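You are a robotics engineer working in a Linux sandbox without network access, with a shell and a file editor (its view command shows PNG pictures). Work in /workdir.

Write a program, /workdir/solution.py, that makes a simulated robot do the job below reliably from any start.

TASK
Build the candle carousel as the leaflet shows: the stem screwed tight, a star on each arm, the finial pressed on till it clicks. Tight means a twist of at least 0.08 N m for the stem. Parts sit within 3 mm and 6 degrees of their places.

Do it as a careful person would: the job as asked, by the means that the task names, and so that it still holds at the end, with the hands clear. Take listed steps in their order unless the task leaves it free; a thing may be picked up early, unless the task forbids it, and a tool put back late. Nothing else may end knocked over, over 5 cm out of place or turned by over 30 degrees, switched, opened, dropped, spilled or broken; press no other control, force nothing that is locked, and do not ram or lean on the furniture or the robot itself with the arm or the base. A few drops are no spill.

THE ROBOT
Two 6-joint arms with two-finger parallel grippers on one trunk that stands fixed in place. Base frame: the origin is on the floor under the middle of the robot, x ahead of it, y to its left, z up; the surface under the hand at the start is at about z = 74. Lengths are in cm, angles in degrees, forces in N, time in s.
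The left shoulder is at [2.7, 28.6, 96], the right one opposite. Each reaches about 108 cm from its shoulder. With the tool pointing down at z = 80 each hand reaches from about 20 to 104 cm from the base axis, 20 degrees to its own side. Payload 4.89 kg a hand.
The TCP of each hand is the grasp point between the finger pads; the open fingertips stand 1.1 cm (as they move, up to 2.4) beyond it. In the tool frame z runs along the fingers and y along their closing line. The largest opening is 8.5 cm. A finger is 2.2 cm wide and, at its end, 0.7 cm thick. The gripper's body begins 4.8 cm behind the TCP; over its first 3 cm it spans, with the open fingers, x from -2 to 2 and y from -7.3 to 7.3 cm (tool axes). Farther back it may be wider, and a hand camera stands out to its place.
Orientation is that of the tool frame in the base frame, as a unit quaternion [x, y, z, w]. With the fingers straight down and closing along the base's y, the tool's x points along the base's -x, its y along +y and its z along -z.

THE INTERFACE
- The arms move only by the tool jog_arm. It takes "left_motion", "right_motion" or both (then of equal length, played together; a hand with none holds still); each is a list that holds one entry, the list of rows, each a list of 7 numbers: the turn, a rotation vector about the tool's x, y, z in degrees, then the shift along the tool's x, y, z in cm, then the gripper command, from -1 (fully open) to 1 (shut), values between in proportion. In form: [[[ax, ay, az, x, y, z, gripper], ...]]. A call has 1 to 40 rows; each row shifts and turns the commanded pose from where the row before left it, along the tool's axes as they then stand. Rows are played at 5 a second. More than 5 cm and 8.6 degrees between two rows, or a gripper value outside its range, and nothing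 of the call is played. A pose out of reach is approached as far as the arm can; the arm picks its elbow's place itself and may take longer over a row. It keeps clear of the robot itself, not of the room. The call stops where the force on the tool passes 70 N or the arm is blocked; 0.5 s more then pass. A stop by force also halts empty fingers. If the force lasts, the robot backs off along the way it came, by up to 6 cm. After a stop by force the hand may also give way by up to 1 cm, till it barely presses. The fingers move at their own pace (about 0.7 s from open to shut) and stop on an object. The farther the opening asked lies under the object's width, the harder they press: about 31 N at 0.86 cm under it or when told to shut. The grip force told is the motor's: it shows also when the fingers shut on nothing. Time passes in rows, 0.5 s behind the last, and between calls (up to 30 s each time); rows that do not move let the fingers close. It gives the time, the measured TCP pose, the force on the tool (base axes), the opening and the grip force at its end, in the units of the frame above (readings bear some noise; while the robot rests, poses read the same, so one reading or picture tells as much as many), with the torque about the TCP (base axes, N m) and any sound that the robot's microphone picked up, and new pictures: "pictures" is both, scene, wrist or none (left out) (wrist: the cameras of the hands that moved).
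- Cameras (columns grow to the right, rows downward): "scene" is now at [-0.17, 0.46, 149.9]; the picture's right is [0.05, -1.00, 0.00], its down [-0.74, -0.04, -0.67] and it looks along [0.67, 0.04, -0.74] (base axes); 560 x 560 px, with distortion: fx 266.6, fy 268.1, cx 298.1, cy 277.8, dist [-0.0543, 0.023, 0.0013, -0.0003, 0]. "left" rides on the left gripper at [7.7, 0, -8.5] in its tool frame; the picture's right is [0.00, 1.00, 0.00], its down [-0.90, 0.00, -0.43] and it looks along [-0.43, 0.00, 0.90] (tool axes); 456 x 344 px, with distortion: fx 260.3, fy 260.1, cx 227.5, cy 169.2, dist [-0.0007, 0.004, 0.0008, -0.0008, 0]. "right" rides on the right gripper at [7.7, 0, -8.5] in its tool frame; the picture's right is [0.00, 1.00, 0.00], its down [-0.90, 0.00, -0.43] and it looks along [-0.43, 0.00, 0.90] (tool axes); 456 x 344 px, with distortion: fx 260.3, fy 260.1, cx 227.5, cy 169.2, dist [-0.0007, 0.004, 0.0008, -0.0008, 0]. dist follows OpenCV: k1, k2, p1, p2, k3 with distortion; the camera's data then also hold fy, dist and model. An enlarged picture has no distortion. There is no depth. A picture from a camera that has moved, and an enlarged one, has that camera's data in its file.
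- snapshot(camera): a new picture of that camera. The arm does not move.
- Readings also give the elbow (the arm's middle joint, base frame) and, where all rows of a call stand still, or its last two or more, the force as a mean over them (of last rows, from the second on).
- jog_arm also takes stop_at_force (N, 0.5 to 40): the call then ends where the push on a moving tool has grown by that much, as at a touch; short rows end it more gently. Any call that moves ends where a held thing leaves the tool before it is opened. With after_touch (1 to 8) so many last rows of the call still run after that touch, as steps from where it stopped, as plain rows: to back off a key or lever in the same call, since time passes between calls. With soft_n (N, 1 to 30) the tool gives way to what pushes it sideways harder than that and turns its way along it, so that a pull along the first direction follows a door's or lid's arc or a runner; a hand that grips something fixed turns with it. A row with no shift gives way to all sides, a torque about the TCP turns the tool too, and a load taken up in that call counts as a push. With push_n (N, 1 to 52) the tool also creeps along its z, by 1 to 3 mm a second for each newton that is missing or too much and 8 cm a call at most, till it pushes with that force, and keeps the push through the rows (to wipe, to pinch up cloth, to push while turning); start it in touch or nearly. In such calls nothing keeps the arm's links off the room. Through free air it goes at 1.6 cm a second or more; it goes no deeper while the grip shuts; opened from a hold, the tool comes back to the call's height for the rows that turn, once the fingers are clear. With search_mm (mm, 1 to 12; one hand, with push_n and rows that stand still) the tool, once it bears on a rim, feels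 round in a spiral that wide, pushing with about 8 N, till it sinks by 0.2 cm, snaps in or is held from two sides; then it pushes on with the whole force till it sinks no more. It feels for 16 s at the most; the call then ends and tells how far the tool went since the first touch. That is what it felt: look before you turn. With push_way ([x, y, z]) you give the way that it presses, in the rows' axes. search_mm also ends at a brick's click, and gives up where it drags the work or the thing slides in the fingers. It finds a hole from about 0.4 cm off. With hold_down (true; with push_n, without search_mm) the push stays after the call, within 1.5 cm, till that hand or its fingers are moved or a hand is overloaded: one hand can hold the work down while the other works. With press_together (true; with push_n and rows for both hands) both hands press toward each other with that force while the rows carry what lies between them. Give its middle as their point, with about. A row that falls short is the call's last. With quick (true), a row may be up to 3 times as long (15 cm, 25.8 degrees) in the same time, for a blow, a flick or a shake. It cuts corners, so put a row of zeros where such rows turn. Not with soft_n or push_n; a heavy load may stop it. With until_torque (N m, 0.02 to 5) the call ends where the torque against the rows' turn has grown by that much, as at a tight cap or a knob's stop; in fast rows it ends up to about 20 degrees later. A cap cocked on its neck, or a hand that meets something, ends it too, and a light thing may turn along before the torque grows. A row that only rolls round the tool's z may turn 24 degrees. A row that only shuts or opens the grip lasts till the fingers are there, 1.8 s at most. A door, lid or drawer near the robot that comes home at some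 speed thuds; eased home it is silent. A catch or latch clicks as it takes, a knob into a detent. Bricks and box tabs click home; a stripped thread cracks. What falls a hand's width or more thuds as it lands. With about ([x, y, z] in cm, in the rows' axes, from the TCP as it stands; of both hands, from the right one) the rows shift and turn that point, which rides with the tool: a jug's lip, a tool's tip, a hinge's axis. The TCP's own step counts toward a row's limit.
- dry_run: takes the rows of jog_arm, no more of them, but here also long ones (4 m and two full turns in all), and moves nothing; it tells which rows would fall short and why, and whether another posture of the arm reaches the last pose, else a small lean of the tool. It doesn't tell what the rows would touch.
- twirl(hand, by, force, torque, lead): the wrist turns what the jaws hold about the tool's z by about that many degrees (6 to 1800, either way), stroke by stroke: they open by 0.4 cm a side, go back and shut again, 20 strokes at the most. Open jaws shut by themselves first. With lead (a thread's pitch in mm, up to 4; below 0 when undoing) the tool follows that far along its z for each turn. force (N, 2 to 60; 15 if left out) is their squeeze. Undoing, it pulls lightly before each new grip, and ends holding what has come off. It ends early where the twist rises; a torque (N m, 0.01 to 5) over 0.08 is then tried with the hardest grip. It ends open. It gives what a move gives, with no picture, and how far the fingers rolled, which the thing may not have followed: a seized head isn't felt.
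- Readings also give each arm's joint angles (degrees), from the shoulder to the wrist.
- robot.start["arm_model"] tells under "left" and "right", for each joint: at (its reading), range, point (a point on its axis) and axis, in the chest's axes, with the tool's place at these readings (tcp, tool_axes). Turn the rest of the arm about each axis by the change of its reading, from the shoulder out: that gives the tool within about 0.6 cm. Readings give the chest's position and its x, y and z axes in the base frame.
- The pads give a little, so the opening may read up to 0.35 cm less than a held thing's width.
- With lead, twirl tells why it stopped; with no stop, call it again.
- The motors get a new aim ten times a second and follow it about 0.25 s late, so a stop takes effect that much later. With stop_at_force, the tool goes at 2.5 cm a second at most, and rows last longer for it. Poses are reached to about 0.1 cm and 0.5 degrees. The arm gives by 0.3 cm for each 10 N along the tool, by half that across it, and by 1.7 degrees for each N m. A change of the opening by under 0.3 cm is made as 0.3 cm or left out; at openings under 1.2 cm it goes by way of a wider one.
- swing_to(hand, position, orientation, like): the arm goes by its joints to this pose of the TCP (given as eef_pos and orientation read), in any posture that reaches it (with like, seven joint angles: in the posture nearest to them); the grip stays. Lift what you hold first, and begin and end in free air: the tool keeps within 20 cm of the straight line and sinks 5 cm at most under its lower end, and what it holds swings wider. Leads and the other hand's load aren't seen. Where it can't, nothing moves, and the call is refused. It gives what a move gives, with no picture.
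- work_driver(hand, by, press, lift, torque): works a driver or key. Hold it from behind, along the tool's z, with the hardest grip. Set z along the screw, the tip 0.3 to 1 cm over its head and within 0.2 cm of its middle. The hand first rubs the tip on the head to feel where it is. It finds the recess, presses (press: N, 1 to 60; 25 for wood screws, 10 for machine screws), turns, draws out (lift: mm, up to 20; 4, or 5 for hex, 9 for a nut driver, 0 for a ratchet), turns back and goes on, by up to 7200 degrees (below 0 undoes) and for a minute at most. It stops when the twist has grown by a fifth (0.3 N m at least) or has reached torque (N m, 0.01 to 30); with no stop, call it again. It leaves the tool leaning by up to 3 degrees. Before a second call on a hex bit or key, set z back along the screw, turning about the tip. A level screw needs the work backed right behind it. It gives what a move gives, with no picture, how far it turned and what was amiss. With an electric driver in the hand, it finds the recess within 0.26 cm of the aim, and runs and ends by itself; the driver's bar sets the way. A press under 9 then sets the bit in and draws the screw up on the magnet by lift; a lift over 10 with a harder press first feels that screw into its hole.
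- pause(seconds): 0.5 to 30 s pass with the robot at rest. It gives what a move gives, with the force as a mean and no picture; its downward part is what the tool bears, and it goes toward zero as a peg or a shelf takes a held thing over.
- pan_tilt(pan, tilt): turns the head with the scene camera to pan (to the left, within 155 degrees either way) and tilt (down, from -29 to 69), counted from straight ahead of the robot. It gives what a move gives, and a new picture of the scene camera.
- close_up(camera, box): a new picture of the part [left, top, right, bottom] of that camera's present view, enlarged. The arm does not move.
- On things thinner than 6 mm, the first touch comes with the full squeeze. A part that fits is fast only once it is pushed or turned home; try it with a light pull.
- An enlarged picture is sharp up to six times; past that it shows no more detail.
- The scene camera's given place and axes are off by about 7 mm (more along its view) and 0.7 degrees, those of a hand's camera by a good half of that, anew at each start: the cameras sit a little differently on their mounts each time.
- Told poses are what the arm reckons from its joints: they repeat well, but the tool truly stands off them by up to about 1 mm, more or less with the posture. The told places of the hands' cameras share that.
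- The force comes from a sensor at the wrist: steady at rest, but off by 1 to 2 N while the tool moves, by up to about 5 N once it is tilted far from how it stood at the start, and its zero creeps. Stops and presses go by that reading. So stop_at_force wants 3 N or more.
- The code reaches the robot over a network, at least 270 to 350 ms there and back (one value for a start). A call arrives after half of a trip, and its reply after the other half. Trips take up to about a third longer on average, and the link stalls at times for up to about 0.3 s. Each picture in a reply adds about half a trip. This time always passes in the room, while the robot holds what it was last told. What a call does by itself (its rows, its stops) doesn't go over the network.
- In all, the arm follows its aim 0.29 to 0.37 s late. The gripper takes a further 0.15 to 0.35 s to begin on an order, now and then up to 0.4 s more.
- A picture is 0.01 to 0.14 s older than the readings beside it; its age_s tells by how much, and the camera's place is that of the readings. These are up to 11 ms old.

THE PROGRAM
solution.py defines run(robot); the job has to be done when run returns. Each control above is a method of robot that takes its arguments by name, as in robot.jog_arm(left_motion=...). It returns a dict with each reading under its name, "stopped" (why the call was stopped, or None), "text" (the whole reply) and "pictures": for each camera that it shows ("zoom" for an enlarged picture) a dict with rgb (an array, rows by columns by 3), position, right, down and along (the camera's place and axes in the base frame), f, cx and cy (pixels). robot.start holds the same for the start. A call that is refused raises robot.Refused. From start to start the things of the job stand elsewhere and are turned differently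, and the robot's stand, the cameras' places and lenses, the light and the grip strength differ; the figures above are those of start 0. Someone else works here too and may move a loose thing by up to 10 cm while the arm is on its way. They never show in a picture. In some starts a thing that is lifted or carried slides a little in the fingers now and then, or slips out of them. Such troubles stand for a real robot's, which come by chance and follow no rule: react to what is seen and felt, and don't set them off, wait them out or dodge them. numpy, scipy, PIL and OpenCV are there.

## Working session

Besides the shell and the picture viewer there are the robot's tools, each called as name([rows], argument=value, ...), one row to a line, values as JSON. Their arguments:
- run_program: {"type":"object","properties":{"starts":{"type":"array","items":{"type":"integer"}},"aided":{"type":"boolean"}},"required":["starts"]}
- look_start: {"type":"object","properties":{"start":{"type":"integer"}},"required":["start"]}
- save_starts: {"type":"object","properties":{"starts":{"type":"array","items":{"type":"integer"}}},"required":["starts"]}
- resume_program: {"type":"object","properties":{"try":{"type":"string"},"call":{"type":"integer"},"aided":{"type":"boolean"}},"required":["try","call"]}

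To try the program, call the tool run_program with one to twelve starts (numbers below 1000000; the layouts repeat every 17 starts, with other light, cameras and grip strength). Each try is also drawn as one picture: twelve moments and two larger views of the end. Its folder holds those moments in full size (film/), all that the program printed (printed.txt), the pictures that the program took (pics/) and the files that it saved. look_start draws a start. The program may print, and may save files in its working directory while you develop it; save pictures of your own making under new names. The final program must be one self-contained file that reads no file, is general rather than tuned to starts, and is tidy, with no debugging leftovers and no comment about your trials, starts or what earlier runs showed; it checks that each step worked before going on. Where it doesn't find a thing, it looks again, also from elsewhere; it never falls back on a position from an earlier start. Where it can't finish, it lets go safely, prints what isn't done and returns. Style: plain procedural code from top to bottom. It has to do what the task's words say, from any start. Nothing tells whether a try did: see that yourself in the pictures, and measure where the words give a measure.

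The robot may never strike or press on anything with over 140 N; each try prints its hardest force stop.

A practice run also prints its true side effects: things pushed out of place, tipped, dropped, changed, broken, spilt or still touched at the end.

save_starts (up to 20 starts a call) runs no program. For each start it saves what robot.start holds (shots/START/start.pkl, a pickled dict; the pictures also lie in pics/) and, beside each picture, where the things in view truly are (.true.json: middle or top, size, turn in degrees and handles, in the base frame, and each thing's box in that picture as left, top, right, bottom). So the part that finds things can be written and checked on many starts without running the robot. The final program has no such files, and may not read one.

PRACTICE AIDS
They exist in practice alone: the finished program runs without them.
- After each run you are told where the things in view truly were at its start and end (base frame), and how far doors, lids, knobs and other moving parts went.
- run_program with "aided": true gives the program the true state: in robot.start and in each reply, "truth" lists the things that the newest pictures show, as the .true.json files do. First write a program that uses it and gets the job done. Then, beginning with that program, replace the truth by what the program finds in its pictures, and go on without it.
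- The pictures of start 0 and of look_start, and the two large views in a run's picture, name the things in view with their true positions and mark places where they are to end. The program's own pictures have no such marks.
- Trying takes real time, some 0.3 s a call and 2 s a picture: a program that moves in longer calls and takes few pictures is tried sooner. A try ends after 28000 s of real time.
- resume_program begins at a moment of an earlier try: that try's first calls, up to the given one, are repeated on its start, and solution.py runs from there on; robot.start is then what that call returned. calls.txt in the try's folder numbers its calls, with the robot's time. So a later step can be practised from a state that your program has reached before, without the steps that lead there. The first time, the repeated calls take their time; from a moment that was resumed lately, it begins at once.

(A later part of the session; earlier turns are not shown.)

```bash
cd /workdir && cat src/00_head.py src/10_geom.py src/20_shapes.py src/30_edges.py
```

```text
"""Build the candle carousel in the order of its leaflet.

Things are spotted by colour in wide pictures of the hand cameras and then measured by
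matching their outlines to enlarged pictures. Lengths are in cm, angles in degrees,
and a pose is a 4 x 4 matrix in the robot's base frame.
"""

from contextlib import suppress
from itertools import product

import cv2
import numpy as np
from numpy.linalg import inv, norm
from scipy.spatial.transform import Rotation

HANDS = ("left", "right")
TABLE = 74.0
UP = np.array([0.0, 0.0, 1.0])

# What the program knows as it goes: the robot, its last reading, and where things are.
STATE = {}


class Setback(Exception):
    """A step did not work out."""


# ---------------------------------------------------------------- geometry


def turn(vector):
    """The rotation matrix of a rotation vector."""
    return Rotation.from_rotvec(vector, degrees=True).as_matrix()


def turn_vector(axes):
    return Rotation.from_matrix(axes).as_rotvec(degrees=True)


def frame(place=(0, 0, 0), axes=np.eye(3)):
    pose = np.eye(4)
    pose[:3, :3], pose[:3, 3] = axes, place
    return pose


def upright(place, yaw=0.0):
    return frame(place, turn([0, 0, yaw]))


def spun(pose, yaw):
    """A pose turned about its own z."""
    return pose @ upright((0, 0, 0), yaw)


def shifted(pose, shift):
    return frame(pose[:3, 3] + shift, pose[:3, :3])


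def moved(pose, about, change):
    """A pose shifted by change[:3] and turned by change[3:], both in the frame about."""
    return about @ frame(change[:3], turn(change[3:])) @ inv(about) @ pose


def carry(pose, points):
    return np.asarray(points, float) @ pose[:3, :3].T + pose[:3, 3]


def heading(angle):
    return np.array([np.cos(np.radians(angle)), np.sin(np.radians(angle)), 0.0])


def azimuth(vector):
    return float(np.degrees(np.arctan2(vector[1], vector[0])))


def yaw_of(pose):
    return azimuth(pose[:3, 0])


def tilt_of(pose):
    return float(np.degrees(np.arccos(np.clip(pose[2, 2], -1, 1))))


def wrap(angle, period=360.0):
    return (angle + period / 2) % period - period / 2


def flat_distance(a, b):
    return float(np.hypot(a[0] - b[0], a[1] - b[1]))


def first(option):
    return option[0]


def spread(reach, step):
    """Evenly spaced values from -reach to reach, the smallest first."""
    return sorted(np.arange(-(reach // step), reach // step + 1) * step, key=abs)


# ---------------------------------------------------------------- the shapes of the parts
# A shape stands on its origin. Its edges are rings (x, y, z, radius), the sides of round
# walls (x, y, z0, r0, z1, r1) and lines; solids (x, y, inner, outer, z0, z1) hide edges.


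def lathe(profile, x=0.0, y=0.0, smooth=()):
    """A round piece from its (radius, height) corners; the smooth ones show no ring."""
    sides = [(r0, z0, r1, z1) for (r0, z0), (r1, z1) in zip(profile, profile[1:]) if z1 > z0]
    return {"rings": [(x, y, z, r) for k, (r, z) in enumerate(profile) if k not in smooth],
            "walls": [(x, y, z0, r0, z1, r1) for r0, z0, r1, z1 in sides if z1 - z0 > 0.15],
            "solids": [(x, y, 0, min(r0, r1), z0, z1) for r0, z0, r1, z1 in sides]}


def polyline(corners):
    return {"lines": list(zip(corners, corners[1:]))}


def join(*pieces):
    """One shape out of several pieces, with a cloud of points that marks its extent."""
    shape = {key: [item for piece in pieces for item in piece.get(key, ())]
             for key in ("rings", "walls", "lines", "solids")}
    points = [r * heading(angle) + [x, y, z] for x, y, z, r in shape["rings"] for angle in range(0, 360, 45)]
    points += [end for line in shape["lines"] for end in line]
    points += [(x, y, z) for x, y, z0, _, z1, _ in shape["walls"] for z in np.arange(z1, z0, -1.5)]
    shape["points"] = np.array(points)
    shape["middle"] = shape["points"].mean(axis=0)
    return shape


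def base_shape():
    pieces = [lathe([(7.17, 0.23), (7.17, 0.77), (7.06, 0.9)]), lathe([(1.3, 0.9), (1.2, 1.6)]),
              lathe([(0.3, 1.6), (0.3, 2.5), (0.17, 2.7)], smooth=(1,))]
    for x, y, _ in (cup[:3, 3] for cup in CUPS):
        corners = [(0.9, 2.31), (1.42, 2.31), (1.49, 2.25), (1.49, 1.985), (0.9, 1.98)]
        pieces.append({"rings": [(x, y, z, r) for z, r in corners], "solids": [(x, y, 1.97, 2.3, 0.8, 1.47)]})
    return join(*pieces)


def tea_light_shape():
    return join(lathe([(1.9, 0), (1.9, 1.5), (1.835, 1.5)]))


def stem_shape():
    return join(lathe([(1.09, 0), (1.09, 1.29), (0.738, 1.9), (0.738, 9.95), (0.69, 10)], smooth=(2,)),
                lathe([(0.245, 10), (0.245, 14.9), (0.13, 15.1)], smooth=(1, 2)))


def crown_shape():
    pieces = [lathe([(0.8, 0), (0.8, 1.735), (0.74, 1.8), (0.295, 1.8)])]
    for pin in PINS:
        x, y, _ = pin[:3, 3]
        pieces += [lathe([(0.595, 0), (0.595, 0.32)], x, y),
                   lathe([(0.2, 0.32), (0.2, 1.28), (0.07, 1.5)], x, y, smooth=(1, 2))]
        pieces += [polyline(carry(pin, [(-5.6, side, -0.02), (-0.6, side, -0.02)])) for side in (-0.22, 0.22)]
    return join(*pieces)


def star_shape():
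    """The sleeve with the star hanging on its +x side."""
    corners = [(0.92, radius * np.sin(angle), radius * np.cos(angle) - 2.72)
               for angle, radius in zip(np.radians(np.arange(36, 360, 36)), [0.79, 1.8] * 5)]
    strap = [(0.14, 1.01), (0.14, -1.3)], [(-0.14, -1.3), (-0.14, 1.01), (0.14, 1.01)]
    ends = [[(0.92, y, z) for y, z in side] for side in strap]
    sleeve = lathe([(0.62, 0), (0.62, 1.34), (0.56, 1.4), (0.25, 1.4)])
    return {**join(sleeve, polyline(ends[0] + corners + ends[1])), "sleeve": join(sleeve)}


def fan_shape():
    blade = [(0.8, 0.215), (4.3, 1.14), (4.8, 0.55), (4.8, -0.55), (4.3, -1.14), (0.8, -0.215)]
    blade = [(along, across, 0.674 + 0.45 * across) for along, across in blade]
    return join(lathe([(0.8, 0.9), (0.8, 2.335), (0.74, 2.4), (0.295, 2.4)], smooth=(0,)),
                *[polyline(carry(upright((0, 0, 0), yaw), blade)) for yaw in range(0, 360, 45)])


def finial_shape():
    return join(lathe([(0.69, 0), (0.69, 0.67)]),
                lathe([(0.68, 0.73), (0.72, 1.66), (0.445, 2.03), (0.075, 2.58)], smooth=(1, 2)))


def fingertip(gap):
    """How far the fingertips stand beyond the TCP at an opening."""
    return float(np.sqrt(5.749 ** 2 - (gap / 2 - 0.57) ** 2) - 3.32)


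def pad_shape(gap, side):
    """The edges of one finger pad in the tool frame, as its hand's camera sees them."""
    tip = fingertip(gap)
    inner, front, back = (side * (gap / 2 + depth) for depth in (-0.019, 0.158, 0.66))
    return join({"lines": [((1.1, front, tip - 0.6), (1.1, front, tip - 2.9)),
                           ((1.1, back, tip - 0.6), (1.1, back, tip - 2.9)),
                           ((1.1, front, tip - 3.7), (1.1, back, tip - 3.7)),
                           ((1.05, front, tip - 0.22), (1.05, back, tip - 0.22)),
                           ((-1.055, inner, tip - 0.6), (-1.055, inner, tip - 3.2)),
                           ((0.5, inner, tip), (-0.5, inner, tip))]})


# The seats of the tea lights on the base, and of the stars on the crown.
CUPS = [upright(4.4 * heading(yaw) + 0.9 * UP, yaw) for yaw in (0, 120, 240)]
PINS = [upright(6.4 * heading(yaw) + 0.32 * UP, yaw) for yaw in (0, 120, 240)]

# For each kind of part: the hand that takes it, its width in the fingers, the height on it
# of the pads' lowest corner, after what turn it looks the same (period; 0 if it is round) and
# fits again (pitch), how high over the table it waits, how far it slides onto its seat, and
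# at what tilts it can lie.
PARTS = {
    "base": dict(shape=base_shape(), width=0.6, low=1.7, period=120, rest=0.0, entry=0.0),
    "tea light": dict(shape=tea_light_shape(), hand="right", width=3.8, low=0.65, period=0, pitch=15,
                      rest=0.0, entry=0.6, lies=(0, 20, 40, 65, 90)),
    "stem": dict(shape=stem_shape(), hand="left", width=1.5, low=8.55, period=0, pitch=15,
                 rest=1.2, entry=0.8, lies=(0, 92)),
    "crown": dict(shape=crown_shape(), hand="left", width=1.6, low=0.6, period=120, pitch=120,
                  rest=1.2, entry=5.1, lies=(0,)),
    "star": dict(shape=star_shape(), hand="right", width=1.24, low=0.25, period=360, pitch=360,
                 rest=6.3, entry=1.6, lies=(68, 92)),
    "fan": dict(shape=fan_shape(), hand="left", width=1.6, low=1.25, period=45, pitch=15,
                rest=1.2, entry=3.3, lies=(0,), shade=[(0, 0, 0, 4.8, 0.4, 0.95)]),
    "finial": dict(shape=finial_shape(), hand="right", width=1.46, low=0.3, period=0, pitch=15,
                   rest=0.0, entry=0.7, lies=(0, 90)),
    "board": dict(shape=join(lathe([(2.0, 0), (2.0, 1.2)])), rest=0.0),
    "post": dict(shape=join(lathe([(0.85, 1.2), (0.85, 7.3)])), rest=0.0),
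}


# Where a lying part can be gripped at need: a point on it, across (0) or along (90) it, the
# width there, and how much that grip is to be avoided.
SPANS = {"tea light": [((0, 0, 0.75), 0, 3.8, 0), ((0, 0, 0.75), 90, 1.5, 2)],
         "stem": [((0, 0, level), 0, 1.5, level / 4) for level in range(3, 10)],
         "star": [((0, 0, 0.7), 0, 1.24, 0)],
         "finial": [((0, 0, 0.9), 0, 1.46, 0), ((0, 0, 1.3), 90, 2.6, 2)]}


def board(pose, length):
    """A board that runs along the y of a pose, as two rows of small round pieces."""
    along = np.linspace(-1, 1, 11) * (length / 2 - 1.6)
    return [("board", pose @ frame((x, y, 0))) for x in (-1.7, 1.7) for y in along]


def extent(kind, pose):
    return carry(pose, PARTS[kind]["shape"]["points"])


def middle_of(kind, pose):
    return carry(pose, PARTS[kind]["shape"]["middle"])


def is_lying(pose):
    return tilt_of(pose) > 25


# ---------------------------------------------------------------- matching shapes to pictures


def make_view(picture, camera):
    """A picture with its camera's pose, its colour gradients and what blocks its sight."""
    rgb = picture["rgb"].astype(np.float32)
    grey = rgb.mean(axis=2)
    planes = np.dstack([grey, 0.7 * (rgb[..., 0] - rgb[..., 2]), 0.7 * (rgb[..., 0] - rgb[..., 1])])
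    planes = cv2.GaussianBlur(planes, (0, 0), 1.0)
    scale = 8 * (cv2.GaussianBlur(grey, (0, 0), 8) + 25)[..., None]
    return {"rgb": rgb, "camera": camera, "f": picture["f"], "middle": np.array([picture["cx"], picture["cy"]]),
            "gx": cv2.Sobel(planes, cv2.CV_32F, 1, 0) / scale, "gy": cv2.Sobel(planes, cv2.CV_32F, 0, 1) / scale,
            "boxes": [], "screens": [], "searched": False}


def project(view, points):
    local = (np.asarray(points, float) - view["camera"][:3, 3]) @ view["camera"][:3, :3]
    return view["middle"] + view["f"] * local[..., :2] / np.maximum(local[..., 2:], 0.5)


def sample(image, pixels):
    pixels = pixels.astype(np.float32)
    return cv2.remap(image, pixels[..., 0], pixels[..., 1], cv2.INTER_LINEAR)


def behind_solids(points, eye, pose, solids):
    """Which points the solids of a shape at this pose hide from the eye."""
    x, y, inner, outer, low, high = np.array(solids, float).reshape(-1, 6).T[:, :, None]
    points, eye = carry(inv(pose), points), carry(inv(pose), eye)
    px, py, (dx, dy, dz) = points[:, 0] - x, points[:, 1] - y, (eye - points + 1e-9).T

    def stretch_within(radius):
        a, b = dx ** 2 + dy ** 2, px * dx + py * dy
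        root = np.sqrt(np.maximum(b ** 2 - a * (px ** 2 + py ** 2 - radius ** 2), 0))
        return (-b - root) / a, (-b + root) / a

    faces = (low + 0.012 - points[:, 2]) / dz, (high - 0.012 - points[:, 2]) / dz
    wall, hole = stretch_within(outer - 0.012), stretch_within(inner)
    enter = np.maximum(np.maximum(np.minimum(*faces), wall[0]), 0.003)
    leave = np.minimum(np.minimum(np.maximum(*faces), wall[1]), 1.0)
    return ((enter < leave) & ((enter < hole[0]) | (leave > hole[1]))).any(axis=0)


def behind_boxes(points, eye, pose, boxes):
    """Which points these boxes, each two opposite corners in the frame pose, hide from the eye."""
    points, eye = carry(inv(pose), points), carry(inv(pose), eye)
    faces = (np.array(boxes)[:, :, None] - points) / (eye - points + 1e-9)
    enter, leave = faces.min(axis=1).max(axis=-1), faces.max(axis=1).min(axis=-1)
    return (np.maximum(enter, 0.003) < np.minimum(leave, 1.0)).any(axis=0)


def outline(shape, pose, view, spacing=5.0):
    """The visible edges of a shape: points in its own frame, their pixels and their normals."""
    eye = carry(inv(pose), view["camera"][:3, 3])
    step = spacing * norm(eye - shape["middle"]) / view["f"]
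    points, ways, lines = [], [], list(shape["lines"])
    for x, y, z, radius in shape["rings"]:
        count = max(6, int(2 * np.pi * radius / step))
        angles = np.arange(count) * 2 * np.pi / count
        cos, sin = np.cos(angles), np.sin(angles)
        points.append(np.column_stack([x + radius * cos, y + radius * sin, z + 0 * cos]))
        ways.append(np.column_stack([-sin, cos, 0 * cos]))
    for x, y, z0, r0, z1, r1 in shape["walls"]:
        cosine = (r0 + (r1 - r0) * (eye[2] - z0) / (z1 - z0)) / max(flat_distance(eye, (x, y)), 1e-6)
        for side in (-1, 1) if abs(cosine) < 1 else ():
            out = heading(azimuth(eye - [x, y, 0]) + side * np.degrees(np.arccos(cosine)))
            lines.append((r0 * out + [x, y, z0], r1 * out + [x, y, z1]))
    for start, end in lines:
        along = np.subtract(end, start)
        count = max(1, int(norm(along) / step))
        points.append(start + np.outer((np.arange(count) + 0.5) / count, along))
        ways.append(np.tile(along / norm(along), (count, 1)))
    points, ways = np.vstack(points), np.vstack(ways)
    placed, eye = carry(pose, points), view["camera"][:3, 3]
    pixels = project(view, placed)
    tangents = project(view, carry(pose, points + 0.01 * ways)) - pixels
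    normals = tangents[:, ::-1] * [-1, 1] / (norm(tangents, axis=1, keepdims=True) + 1e-9)
    keep = ((pixels > 4) & (pixels < np.array(view["rgb"].shape[1::-1]) - 5)).all(axis=1)
    for where, solids in [(pose, shape["solids"])] + view["screens"]:
        keep[keep] = ~behind_solids(placed[keep], eye, where, solids)
    for where, boxes in view["boxes"]:
        keep[keep] = ~behind_boxes(placed[keep], eye, where, boxes)
    if view["searched"]:
        # Edges that fall together count once.
        once = np.unique(np.round(pixels[keep] / spacing) @ [1, 1000], return_index=True)[1]
        keep = np.flatnonzero(keep)[once]
    return points[keep], pixels[keep], normals[keep]


def edge_strength(gx, gy, nx, ny):
    """How fast the colour changes along a normal, and how much faster than across it."""
    along, across = norm(gx * nx + gy * ny, axis=-1), norm(gy * nx - gx * ny, axis=-1)
    return along, np.maximum(along - across - 0.004, 0)


def nearest_edges(view, pixels, normals, reach):
    """For each outline point the offset along its normal to the likeliest edge, and its weight."""
    offsets = np.arange(-2.5 * reach - 1, 2.5 * reach + 1.01, 0.5 if reach < 3 else 1.0)
    spots = pixels[:, None] + normals[:, None] * offsets[:, None]
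    tangents = (normals[:, ::-1] * [1, -1])[:, None]
    gx, gy = (sum(sample(view[key], spots + k * tangents) for k in (-1.5, 0, 1.5)) / 3 for key in ("gx", "gy"))
    along, clear = edge_strength(gx, gy, normals[:, :1, None], normals[:, 1:, None])
    before, here, after = along[:, :-2], along[:, 1:-1], along[:, 2:]
    weights = ((here >= before) & (here > after)) * (clear / (clear + 0.02))[:, 1:-1]
    fine = 0.5 * (offsets[1] - offsets[0]) * (after - before) / np.maximum(2 * here - before - after, 1e-9)
    best = np.argmax(weights * np.exp(-0.5 * (offsets[1:-1] / reach) ** 2), axis=1)
    rows = np.arange(len(pixels))
    return offsets[1:-1][best] + np.clip(fine[rows, best], -1, 1), weights[rows, best]


def doubt(view):
    """How many edge points count as missing; in a search a little piece of an outline proves nothing."""
    return 30 if view["searched"] else 10


def support(shape, pose, view):
    """The share of a shape's outline that a view bears out, from 0 to 1."""
    _, pixels, normals = outline(shape, pose, view)
    if len(pixels) == 0:
        return 0.0
    offsets, weights = nearest_edges(view, pixels, normals, 1.2)
    share = float(np.sum(weights * np.exp(-0.5 * (offsets / 1.2) ** 2)) / (len(pixels) + doubt(view)))
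    eye = carry(inv(pose), view["camera"][:3, 3])
    if "sleeve" in shape and abs(eye[0]) < 0.3 * norm(eye):
        # Seen edge on, a star fits any straight edge, so its sleeve has to show as well.
        return min(share, 1.3 * support(shape["sleeve"], pose, view))
    return share


def refine(pairs, prior, about, slack, start=None, reaches=(5, 3.5, 2.5, 1.7, 1.2, 1.2)):
    """Fit one pose to (shape, view) pairs, beginning at the prior or at another start.

    slack tells how far the pose may be off the prior along and about the axes of the frame about."""
    slack = np.maximum(np.array(slack, float), 1e-4)
    offset = np.eye(4) if start is None else inv(about) @ start @ inv(prior) @ about
    change = np.concatenate([offset[:3, 3], turn_vector(offset[:3, :3])])
    for reach in reaches:
        pose = moved(prior, about, change)
        nudged = [moved(prior, about, change + 0.01 * unit) for unit in np.eye(6)]
        slopes, offsets, weights = [np.zeros((0, 6))], [[]], [[]]
        for shape, view in pairs:
            points, pixels, normals = outline(shape, pose, view, 3.0 + 1.5 * reach)
            if len(points) >= 10:
                offset, weight = nearest_edges(view, pixels, normals, reach)
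                slopes.append(np.column_stack([((project(view, carry(other, points)) - pixels) * normals).sum(axis=1)
                                               for other in nudged]) / 0.01)
                offsets.append(offset)
                weights.append(weight * min(1.0, 100 / len(points)))
        slopes, offsets, weights = np.vstack(slopes), np.concatenate(offsets), np.concatenate(weights)
        step = np.zeros(6)
        for _ in range(6):
            trust = weights / (1 + ((offsets - slopes @ step) / (0.7 * reach)) ** 2) ** 2
            step = np.linalg.solve((slopes.T * trust) @ slopes + np.diag(slack ** -2),
                                   slopes.T @ (trust * offsets) - change / slack ** 2)
        change = change + step
    return moved(prior, about, change)


def coarse_edges(view):
    """For each of twelve directions a half-size, padded map of where such edges are."""
    if "coarse" not in view:
        view["coarse"] = []
        for angle in np.arange(12) * np.pi / 12:
            clear = edge_strength(view["gx"], view["gy"], float(np.cos(angle)), float(np.sin(angle)))[1]
            strong = cv2.dilate(cv2.blur(clear / (clear + 0.03), (2, 2)), np.ones((4, 4), np.uint8))[::2, ::2]
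            view["coarse"].append(np.pad(cv2.blur(strong, (2, 2)) - 0.6 * cv2.blur(strong, (13, 13)), 120))
    return view["coarse"]


def best_slide(shape, pose, view, reach):
    """How well a shape fits when slid across the view by up to reach, and that slide."""
    camera, maps = view["camera"], coarse_edges(view)
    pixel = 2 * (carry(pose, shape["middle"]) - camera[:3, 3]) @ camera[:3, 2] / view["f"]
    span = int(np.clip(reach / pixel, 1, 120))
    _, pixels, normals = outline(shape, pose, view, 10.0)
    directions = np.round(np.arctan2(normals[:, 1], normals[:, 0]) * 12 / np.pi).astype(int) % 12
    total = np.zeros((2 * span + 1, 2 * span + 1), np.float32)
    for (u, v), direction in zip(np.round(pixels / 2).astype(int) + 120, directions):
        total += maps[direction][v - span:v + span + 1, u - span:u + span + 1]
    _, score, _, peak = cv2.minMaxLoc(total)
    return score / (len(pixels) + doubt(view)), camera[:3, :2] @ (np.array(peak) - span) * pixel


def match(shape, view, guesses, reach, slack, about=None, tries=3):
    """The pose near one of the guesses that a view bears out best, and its support.

    slack holds in the frame about on the shape; without one, in upright axes at its middle."""
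    def pivot(pose):
        return frame(carry(pose, shape["middle"])) if about is None else pose @ about

    def fit(guess, start):
        pose = refine([(shape, view)], guess, pivot(guess), slack, start)
        return support(shape, pose, view), pose, guess

    slides = sorted(((*best_slide(shape, guess, view, reach), guess) for guess in guesses), key=first, reverse=True)
    best = max([fit(guesses[0], None)] + [fit(guess, shifted(guess, shift)) for _, shift, guess in slides[:tries]],
               key=first)
    # A fit that rests on part of the outline only is shaken loose by small turns.
    for hop in np.diag([0, 0, 0, 3, 3, 5] * (np.array(slack) > 2))[3:]:
        for sign in (1, -1) if hop.any() and best[0] > 0.25 else ():
            best = max(best, fit(best[2], moved(best[1], pivot(best[1]), sign * hop)), key=first)
    return best[1], best[0]


def triangulate(shape, views, poses):
    """The one pose that looks in each view like the pose that was fitted to that view."""
    weights, pulls = 0, 0
    for view, pose in zip(views, poses):
        eye = view["camera"][:3, 3]
        rays = carry(pose, shape["points"]) - eye
        rays /= norm(rays, axis=1, keepdims=True)
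        across = np.eye(3) - rays[:, :, None] * rays[:, None, :]
        weights, pulls = weights + across, pulls + across @ eye
    points = np.linalg.solve(weights, pulls[..., None])[..., 0]
    middle = points.mean(axis=0)
    axes = Rotation.align_vectors(points - middle, shape["points"] - shape["middle"])[0].as_matrix()
    pose = frame(middle - axes @ shape["middle"], axes)
    return refine([(shape, view) for view in views], pose, frame(middle), [0.3, 0.3, 0.3, 3, 3, 3])
```

```bash
cd /workdir && cat src/40_colour.py src/50_arms.py
```

```text
# ---------------------------------------------------------------- spotting things by colour
# A chart is the table seen from above, at some height, in cells of CELL cm.

CELL = 0.4
CHART = np.stack(np.meshgrid(np.arange(50, 112, CELL), np.arange(-66, 60, CELL), indexing="ij"), axis=-1)


def colours(view):
    """How much each pixel looks like each material."""
    red, green, blue = np.moveaxis(np.log(cv2.GaussianBlur(view["rgb"], (0, 0), 0.7) + 4), 2, 0)
    # The colour cast of the camera is taken out by the blue table, which fills the near half of the view.
    ruddy, yellow = (tint - np.median(tint[:len(tint) // 2]) + of_table
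                     for tint, of_table in ((red - green, -0.18), (green - blue, -0.24)))

    def rising(value, low, high):
        return np.clip((value - low) / (high - low), 0, 1)

    table = rising(-ruddy - yellow, 0.12, 0.26)
    return {"table": table, "other": 1 - table,
            "wax": rising(ruddy, 0.45, 0.75) * rising(-yellow, -0.4, -0.25),
            "brass": rising(yellow, 0.42, 0.68),
            "warm": rising(yellow, 0.0, 0.35),
            "wood": rising(yellow, 0.1, 0.24) * rising(-yellow, -0.7, -0.55)}


def chart(view, material, height):
    if (material, height) not in view["charts"]:
        places = np.dstack([CHART, np.full(CHART.shape[:2], TABLE + height)])
        view["charts"][material, height] = sample(view["colours"][material], project(view, places))
    return view["charts"][material, height]


def blank(image, pixels):
    """Set an image to zero round some pixels and between them."""
    hull = cv2.convexHull(np.round(np.clip(pixels, -2000, 2000)).astype(np.int32))
    cv2.fillConvexPoly(image, hull, 0)
    cv2.polylines(image, [hull], True, 0, 5)


def paint_out(views, points):
    """Take a thing that has been found out of the views, so that it is not taken for another."""
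    for view in views:
        for material in ("wax", "brass", "warm"):
            blank(view["colours"][material], project(view, points))
        view["charts"] = {}


def circle(radius, height, angles=range(0, 360, 30)):
    return [radius * heading(angle) + height * UP for angle in angles]


def patterns():
    """For each thing groups of (weight, material, points) that add up to about 1 where it stands."""
    plank = [(x, y, 0.7) for x in (-3, 0, 3) for y in np.linspace(-10.4, 10.4, 8)]
    border = [(x, y, 0.7) for x in (-4.6, 4.6) for y in range(-9, 10, 6)] + [(0, y, 0.7) for y in (-12, 12)] * 4
    arms = [point for radius in np.arange(0.5, 6.6, 0.75) for point in circle(radius, 1.5, (0, 120, 240))]
    gaps = [point for radius in (2, 4, 6) for point in circle(radius, 1.5, (25, 95, 145, 215, 265, 335))]
    shaft = [point for height in (1.5, 3, 5, 7, 9, 10.8) for point in circle(0.3, height, (90, 270))]
    beside = [point for height in (3, 5, 7, 9, 10.8) for point in circle(1.8, height, (90, 270))]
    blades = circle(2, 1.8) + circle(4.2, 1.8, range(0, 360, 20))
    return {
        "base": [(1, "brass", circle(6.8, 0.5) + circle(3, 0.5, range(0, 360, 60))), (-1, "brass", circle(8.0, 0.5))],
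        "tea light": [(1, "wax", circle(1.3, 1.4)), (-1, "wax", circle(2.5, 1.4))],
        "stem": [(0.6, "brass", shaft), (-0.6, "brass", beside),
                 (0.5, "brass", circle(0.8, 1.5)), (-0.5, "brass", circle(1.8, 1.5))],
        "crown": [(1, "brass", arms), (-1, "brass", gaps)],
        "fan": [(1.2, "brass", blades), (-1.2, "brass", circle(5.6, 1.8))],
        "finial": [(1, "warm", circle(0.3, 0.6, (90, 270)) + circle(0.3, 1.4, (90, 270))),
                   (-1.5, "other", circle(2.2, 1.0) + circle(3.0, 1.0))],
        "stand": [(1, "wood", plank), (-1, "brass", plank), (-1, "warm", border)],
    }


def spot(views, pattern, yaws, allowed):
    """The likeliest pose on the table of a pattern among the allowed cells, or None."""
    best = (0.3, None)
    for view in views:
        for yaw in yaws:
            score = np.zeros(CHART.shape[:2], np.float32)
            for weight, material, points in pattern:
                for x, y, height in np.array(points) @ turn([0, 0, yaw]).T:
                    cells = -round(x / CELL), -round(y / CELL)
                    score += weight / len(points) * np.roll(chart(view, material, round(height, 1)), cells, (0, 1))
            _, top, _, (column, row) = cv2.minMaxLoc(cv2.GaussianBlur(score, (0, 0), 0.5) * allowed)
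            if top > best[0]:
                best = (top, upright([*CHART[row, column], TABLE], yaw))
    return best[1]


def bare_table(views):
    """The cells where some view shows the bare table."""
    return cv2.medianBlur(np.max([chart(view, "table", 0.0) for view in views], axis=0), 3) > 0.5


def table_top(views):
    """The cells well inside the table top, with the gaps closed that things on it leave."""
    disc = cv2.getStructuringElement(cv2.MORPH_ELLIPSE, (61, 61))
    closed = cv2.morphologyEx(np.pad(bare_table(views), 35).astype(np.uint8), cv2.MORPH_CLOSE, disc)
    return cv2.erode(closed, np.ones((5, 5), np.uint8))[35:-35, 35:-35]


# ---------------------------------------------------------------- moving the arms

DOWN = np.diag([-1.0, 1.0, -1.0])
OPEN = 8.5
UPPER_ARM, FOREARM, TOOL_LENGTH = 42.5, 39.2, 24.2
SIDE = {"left": 1, "right": -1}
OTHER = {"left": "right", "right": "left"}


def call(control, **arguments):
    try:
        reply = getattr(STATE["robot"], control)(**arguments)
    except STATE["robot"].Refused as refusal:
        raise Setback(f"{control} was refused: {refusal}") from refusal
    if "left_eef_pos" in reply:
        STATE["reading"] = reply
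    return reply


def tool(hand):
    reading = STATE["reading"]
    return frame(reading[hand + "_eef_pos"], Rotation.from_quat(reading[hand + "_orientation"]).as_matrix())


def opening(hand):
    return STATE["reading"][hand + "_finger_gap"]


def tool_axes(yaw, lean):
    """Fingers down, leaning forward by lean, with the camera behind them; yaw tells where forward is."""
    return turn([0, 0, yaw]) @ turn([0, -lean, 0]) @ DOWN


def shoulder(hand):
    return np.array([6.0, 42.0 * SIDE[hand], 96.0])


def attitude(hand, pose):
    """The bearing of the arm at a tool pose, and the pitch, side swing and roll of its wrist."""
    wrist = pose[:3, 3] - TOOL_LENGTH * pose[:3, 2] - shoulder(hand)
    bearing = azimuth(wrist) + SIDE[hand] * np.degrees(np.arcsin(13.3 / max(norm(wrist[:2]), 14.0)))
    wrist_turn = Rotation.from_matrix(turn([0, 0, -bearing]) @ pose[:3, :3] @ DOWN)
    return np.array([bearing, *wrist_turn.as_euler("YXZ", degrees=True)])


def bearing_to(hand, place):
    return attitude(hand, frame(place, DOWN))[0]


def wrist_joint(hand, pose):
    """Where the first two axes of the wrist meet at a tool pose."""
    bearing, pitch, _, _ = attitude(hand, pose)
    return pose[:3, 3] - TOOL_LENGTH * pose[:3, 2] - turn([0, 0, bearing]) @ turn([0, pitch, 0]) @ [10, 0, 0]


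def in_reach(hand, pose):
    bearing, _, swing, roll = attitude(hand, pose)
    joint = wrist_joint(hand, pose)
    stretch = np.hypot((joint - shoulder(hand)) @ heading(bearing), joint[2] - shoulder(hand)[2])
    return stretch < 80.3 and joint[2] > TABLE + 10 and abs(swing) < 62 and abs(roll) < 166


def is_steep(pose):
    """Whether a tool pose leans too far for its camera to look down on the work."""
    return pose[2, 2] > -0.8


def way(hand, start, goal, step=4.5):
    """Poses on the straight way to a goal, along which the wrist never rolls through its stop."""
    angles, shift = attitude(hand, start), goal[:3, 3] - start[:3, 3]
    change = attitude(hand, goal) - angles
    count = int(max(1, np.ceil(norm(shift) / step), np.ceil(np.abs(change).sum() / max(2.7, 1.8 * step))))
    poses = []
    for share in np.arange(1, count + 1) / count:
        bearing, *wrist = angles + share * change
        axes = turn([0, 0, bearing]) @ Rotation.from_euler("YXZ", wrist, degrees=True).as_matrix() @ DOWN
        poses.append(frame(start[:3, 3] + share * shift, axes))
    return poses


def play(hand, poses, **options):
    """Take the tool through these poses; tells whether it got through without being stopped."""
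    steps = [inv(before) @ after for before, after in zip([tool(hand)] + poses, poses + poses[-1:])]
    grip = 1 - 2 * STATE["asked"][hand] / OPEN
    rows = [[*map(float, turn_vector(step[:3, :3])), *map(float, step[:3, 3]), grip] for step in steps]
    for row in range(0, len(rows), 40):
        stopped = call("jog_arm", **{hand + "_motion": [rows[row:row + 40]]}, **options)["stopped"]
        check_grip(hand)
        if stopped:
            return False
    return True


def follow(hand, poses, **options):
    make_way(hand, poses[::-2])
    return play(hand, poses, **options)


def move(hand, goal, step=4.5, **options):
    return follow(hand, way(hand, tool(hand), goal, step), **options)


def lift(hand, height, step=2.0):
    return move(hand, shifted(tool(hand), height * UP), step)


def lower(hand, stages, force=4):
    """Go straight down in stages of (depth, step); tells whether the way ended at a touch."""
    poses = [tool(hand)]
    for depth, step in stages:
        poses += way(hand, poses[-1], shifted(poses[-1], -depth * UP), step) if depth > 0 else []
    return len(poses) > 1 and not follow(hand, poses[1:], stop_at_force=force)


def set_fingers(hand, gap):
    STATE["asked"][hand] = min(gap, OPEN)
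    call("jog_arm", **{hand + "_motion": [[[0.0] * 6 + [1 - 2 * STATE["asked"][hand] / OPEN]]]})


def headroom(kind):
    """How far the hand rises from a grip till its fingertips are clear of the part."""
    return PARTS[kind]["shape"]["points"][:, 2].max() - PARTS[kind]["low"] + 1.0


def let_go(hand, set_down=False):
    kind, held = STATE["held"][hand]
    STATE["held"][hand] = None
    if set_down:
        lower(hand, [(tool(hand)[2, 3] - TABLE - 2.7, 0.3)])
    STATE["left at"] = tool(hand) @ held
    set_fingers(hand, STATE["gripped"][hand] + 1.0)
    lift(hand, headroom(kind) + 3.0)


def check_grip(hand):
    """If the load has slipped, set down what the fingers still have of it, and let go."""
    load = STATE["held"][hand]
    if load and opening(hand) < max(STATE["gripped"][hand] - 0.3, 0.1):
        let_go(hand, set_down=opening(hand) > 0.15)
        raise Setback(f"the {load[0]} slipped out of the fingers")


def home_in(hand, goal, point, within):
    """Bring a point of the tool exactly over its place at the goal.

    The big joints move in steps of a millimetre, so the last bit is made up by the wrist."""
    for _ in range(4):
        now = tool(hand)
        miss = carry(goal, point) - carry(now, point)
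        if norm(miss) > 0.16 or norm(turn_vector(now[:3, :3].T @ goal[:3, :3])) > 0.8:
            move(hand, goal, 1.0)
        elif norm(miss[:2]) > within:
            joint, (bearing, pitch, _, _) = wrist_joint(hand, now), attitude(hand, now)
            axes = turn([0, 0, bearing]) @ turn([0, pitch, 0])[:, :2]
            levers = np.radians(np.cross(axes.T, carry(now, point) - joint))[:, :2]
            swing = np.clip(np.linalg.lstsq(levers.T, miss[:2], rcond=0.3)[0], -0.6, 0.6)
            follow(hand, [moved(now, frame(joint), [0, 0, 0, *axes @ swing])])
        else:
            return


def hand_body(gap):
    """Balls (x, y, z, radius) in the tool frame that enclose the hand at an opening."""
    tip, half = fingertip(gap), gap / 2
    finger = [(-0.6, half + 0.35, tip - 0.5, 0.55), (0.6, half + 0.35, tip - 0.5, 0.55),
              (0, half + 0.7, tip - 2.2, 1.2), (0, half + 1.2, tip - 4.6, 1.9), (0, half / 2 + 3.4, -6.5, 2.1)]
    palm = [(0, 0, -10, 4.0), (0, 0, -15, 4.5), (0, 0, -24, 6.5), (4.5, 0, -10.5, 2.5), (8.2, 0, -9.8, 2.8)]
    return np.array(palm + [(x, side * y, z, radius) for x, y, z, radius in finger for side in (-1, 1)])


def arm_body(hand, pose):
    """Balls in the tool frame that enclose the forearm and the wrist at a tool pose."""
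    joint, leftward = wrist_joint(hand, pose), heading(attitude(hand, pose)[0] + 90)
    end = joint + 13.3 * SIDE[hand] * leftward
    span = end - shoulder(hand)
    share = 0.5 + (UPPER_ARM ** 2 - FOREARM ** 2) / (2 * span @ span)
    bend = np.sqrt(max(UPPER_ARM ** 2 / (span @ span) - share ** 2, 0))
    elbow = shoulder(hand) + share * span + bend * np.cross(span, leftward)
    centres = np.vstack([np.linspace(elbow, end, 9), np.linspace(end, joint, 4)[1:]])
    return np.pad(carry(inv(pose), centres), ((0, 0), (0, 1)), constant_values=5.5)


def body(hand, pose):
    """Balls in the tool frame that enclose the arm at a tool pose, the hand as it is, and its load."""
    balls = np.vstack([arm_body(hand, pose), hand_body(max(opening(hand), STATE["asked"][hand]))])
    if STATE["held"][hand] is None:
        return balls
    kind, held = STATE["held"][hand]
    points = extent(kind, held)
    if kind == "stem":
        # Held aslant, its heavy foot sags between the pads.
        levers = norm(carry(pose, points)[:, :2] - carry(pose, 1.8 * UP)[:2], axis=1)
        points = np.vstack([points, points - 0.5 * np.outer(np.maximum(levers - 1.5, 0), pose[2, :3])])
    return np.vstack([balls, np.pad(points, ((0, 0), (0, 1)))])


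def carousel():
    """The kinds and poses of the base and of the parts that are on it."""
    if STATE["base"] is None:
        return []
    return [("base", STATE["base"])] + [(kind, STATE["base"] @ seat) for kind, seat in STATE["built"]]


def is_gone(kind, pose):
    """Whether a thing that was spotted on the table is known to have been taken from there."""
    if kind == "base":
        return STATE["base"] is not None and flat_distance(pose[:3, 3], STATE["base"][:3, 3]) < 2
    return kind == "star" and any(norm((pose - taken)[:3, 3]) < 2 for _, taken in STATE["taken"])


def obstacles(clear_of=None, also=()):
    """The things on the table as drums (x, y, radius, top), save those that enclose clear_of; last the table."""
    drums, loose = [], [thing for thing in STATE["loose"] if not is_gone(*thing)]
    for kind, pose in [*loose, *STATE["peg board"], *carousel(), *also]:
        points, middle = extent(kind, pose), middle_of(kind, pose)
        own = [(*middle[:2], norm(points[:, :2] - middle[:2], axis=1).max(), points[:, 2].max())]
        if kind in ("base", "board"):
            own = [(*carry(pose, (x, y, 0))[:2], radius, pose[2, 3] + top)
                   for x, y, _, radius, _, top in PARTS[kind]["shape"]["solids"]]
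        # A post or a hanging star stays in the way of what lies at its foot.
        foot = TABLE + 4 if kind in ("post", "star") and not is_lying(pose) else points[:, 2].min() - 3
        if clear_of is not None and clear_of[2] > foot:
            margin = 1.8 if kind == "post" else 0
            own = [drum for drum in own if flat_distance(drum, clear_of) > drum[2] + margin or drum[3] < clear_of[2]]
        drums += own
    return np.array(drums + [(0, 0, 1000, TABLE)])


def clearance(pose, balls, drums):
    """The least gap between balls that ride with the tool and the drums."""
    centres, radii = carry(pose, balls[:, :3])[:, None], balls[:, 3:]
    beside = norm(centres[..., :2] - drums[:, :2], axis=2) - drums[:, 2]
    above = centres[..., 2] - drums[:, 3]
    outside = np.hypot(np.maximum(beside, 0), np.maximum(above, 0))
    return float(np.min(outside - radii, initial=np.inf))


def make_way(hand, poses):
    """Send the other hand aside if this arm would come near it at these tool poses."""
    other = OTHER[hand]
    aside, theirs = frame((56, 52 * SIDE[other], 108), DOWN), body(other, tool(other))
    for pose in poses if flat_distance(tool(other)[:3, 3], aside[:3, 3]) > 2 else ():
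        mine = body(hand, pose)
        apart = norm(carry(pose, mine[:, :3])[:, None] - carry(tool(other), theirs[:, :3]), axis=2)
        if np.min(apart - mine[:, 3:] - theirs[:, 3]) < 3:
            STATE["asked"][other] = OPEN
            play(other, route(other, aside)[::-3][::-1])
            return


def route(hand, goal, also=()):
    """Poses on a way to a goal that rises over what is in the way. A load stays low for as long as it can."""
    start, drums, loaded = tool(hand), obstacles(also=also), STATE["held"][hand] is not None
    line, levels = [start] + way(hand, start, goal, 1.5), []
    for pose in line:
        raised = shifted(pose, min(start[2, 3] - pose[2, 3], 0) * UP) if loaded else pose
        while raised[2, 3] < 116 and clearance(raised, body(hand, raised), drums) < 1.5:
            raised = shifted(raised, 0.5 * UP)
        levels.append(raised[2, 3])
    levels = [max(levels[max(k - 1, 0):k + 2]) for k in range(len(line))]
    levels = np.minimum(np.maximum.accumulate(levels), np.maximum.accumulate(levels[::-1])[::-1])
    corners = [start] + [shifted(pose, (level - pose[2, 3]) * UP) for pose, level in zip(line, levels)] + [goal]
    return [pose for before, after in zip(corners, corners[1:]) for pose in way(hand, before, after, 1.5)]


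def travel(hand, goal, gap=None, also=()):
    """Go to a goal in free air: slowly with a load, else with the fingers going to a gap on the way."""
    if STATE["at work"] == OTHER[hand]:
        park(OTHER[hand])
    STATE["at work"], loaded = hand, STATE["held"][hand] is not None
    if gap is not None and not loaded:
        STATE["asked"][hand] = min(gap, OPEN)
    poses = route(hand, goal, also)
    if not follow(hand, poses if loaded else poses[::-3][::-1]) or norm(tool(hand)[:3, 3] - goal[:3, 3]) > 1.0:
        raise Setback(f"the {hand} hand did not get where it was sent")


def lookouts(hand):
    """Poses from which a hand overlooks the table; it waits at the first."""
    places = [(70, 29, 109, -4, 9), (74, 12, 106, 0, 5), (62, 36, 104, -10, 15), (84, 26, 101, 0, 10)]
    return [frame((x, SIDE[hand] * y, z), tool_axes(SIDE[hand] * yaw, lean)) for x, y, z, yaw, lean in places]


def park(hand):
    travel(hand, lookouts(hand)[0], OPEN)
    STATE["at work"] = None
```

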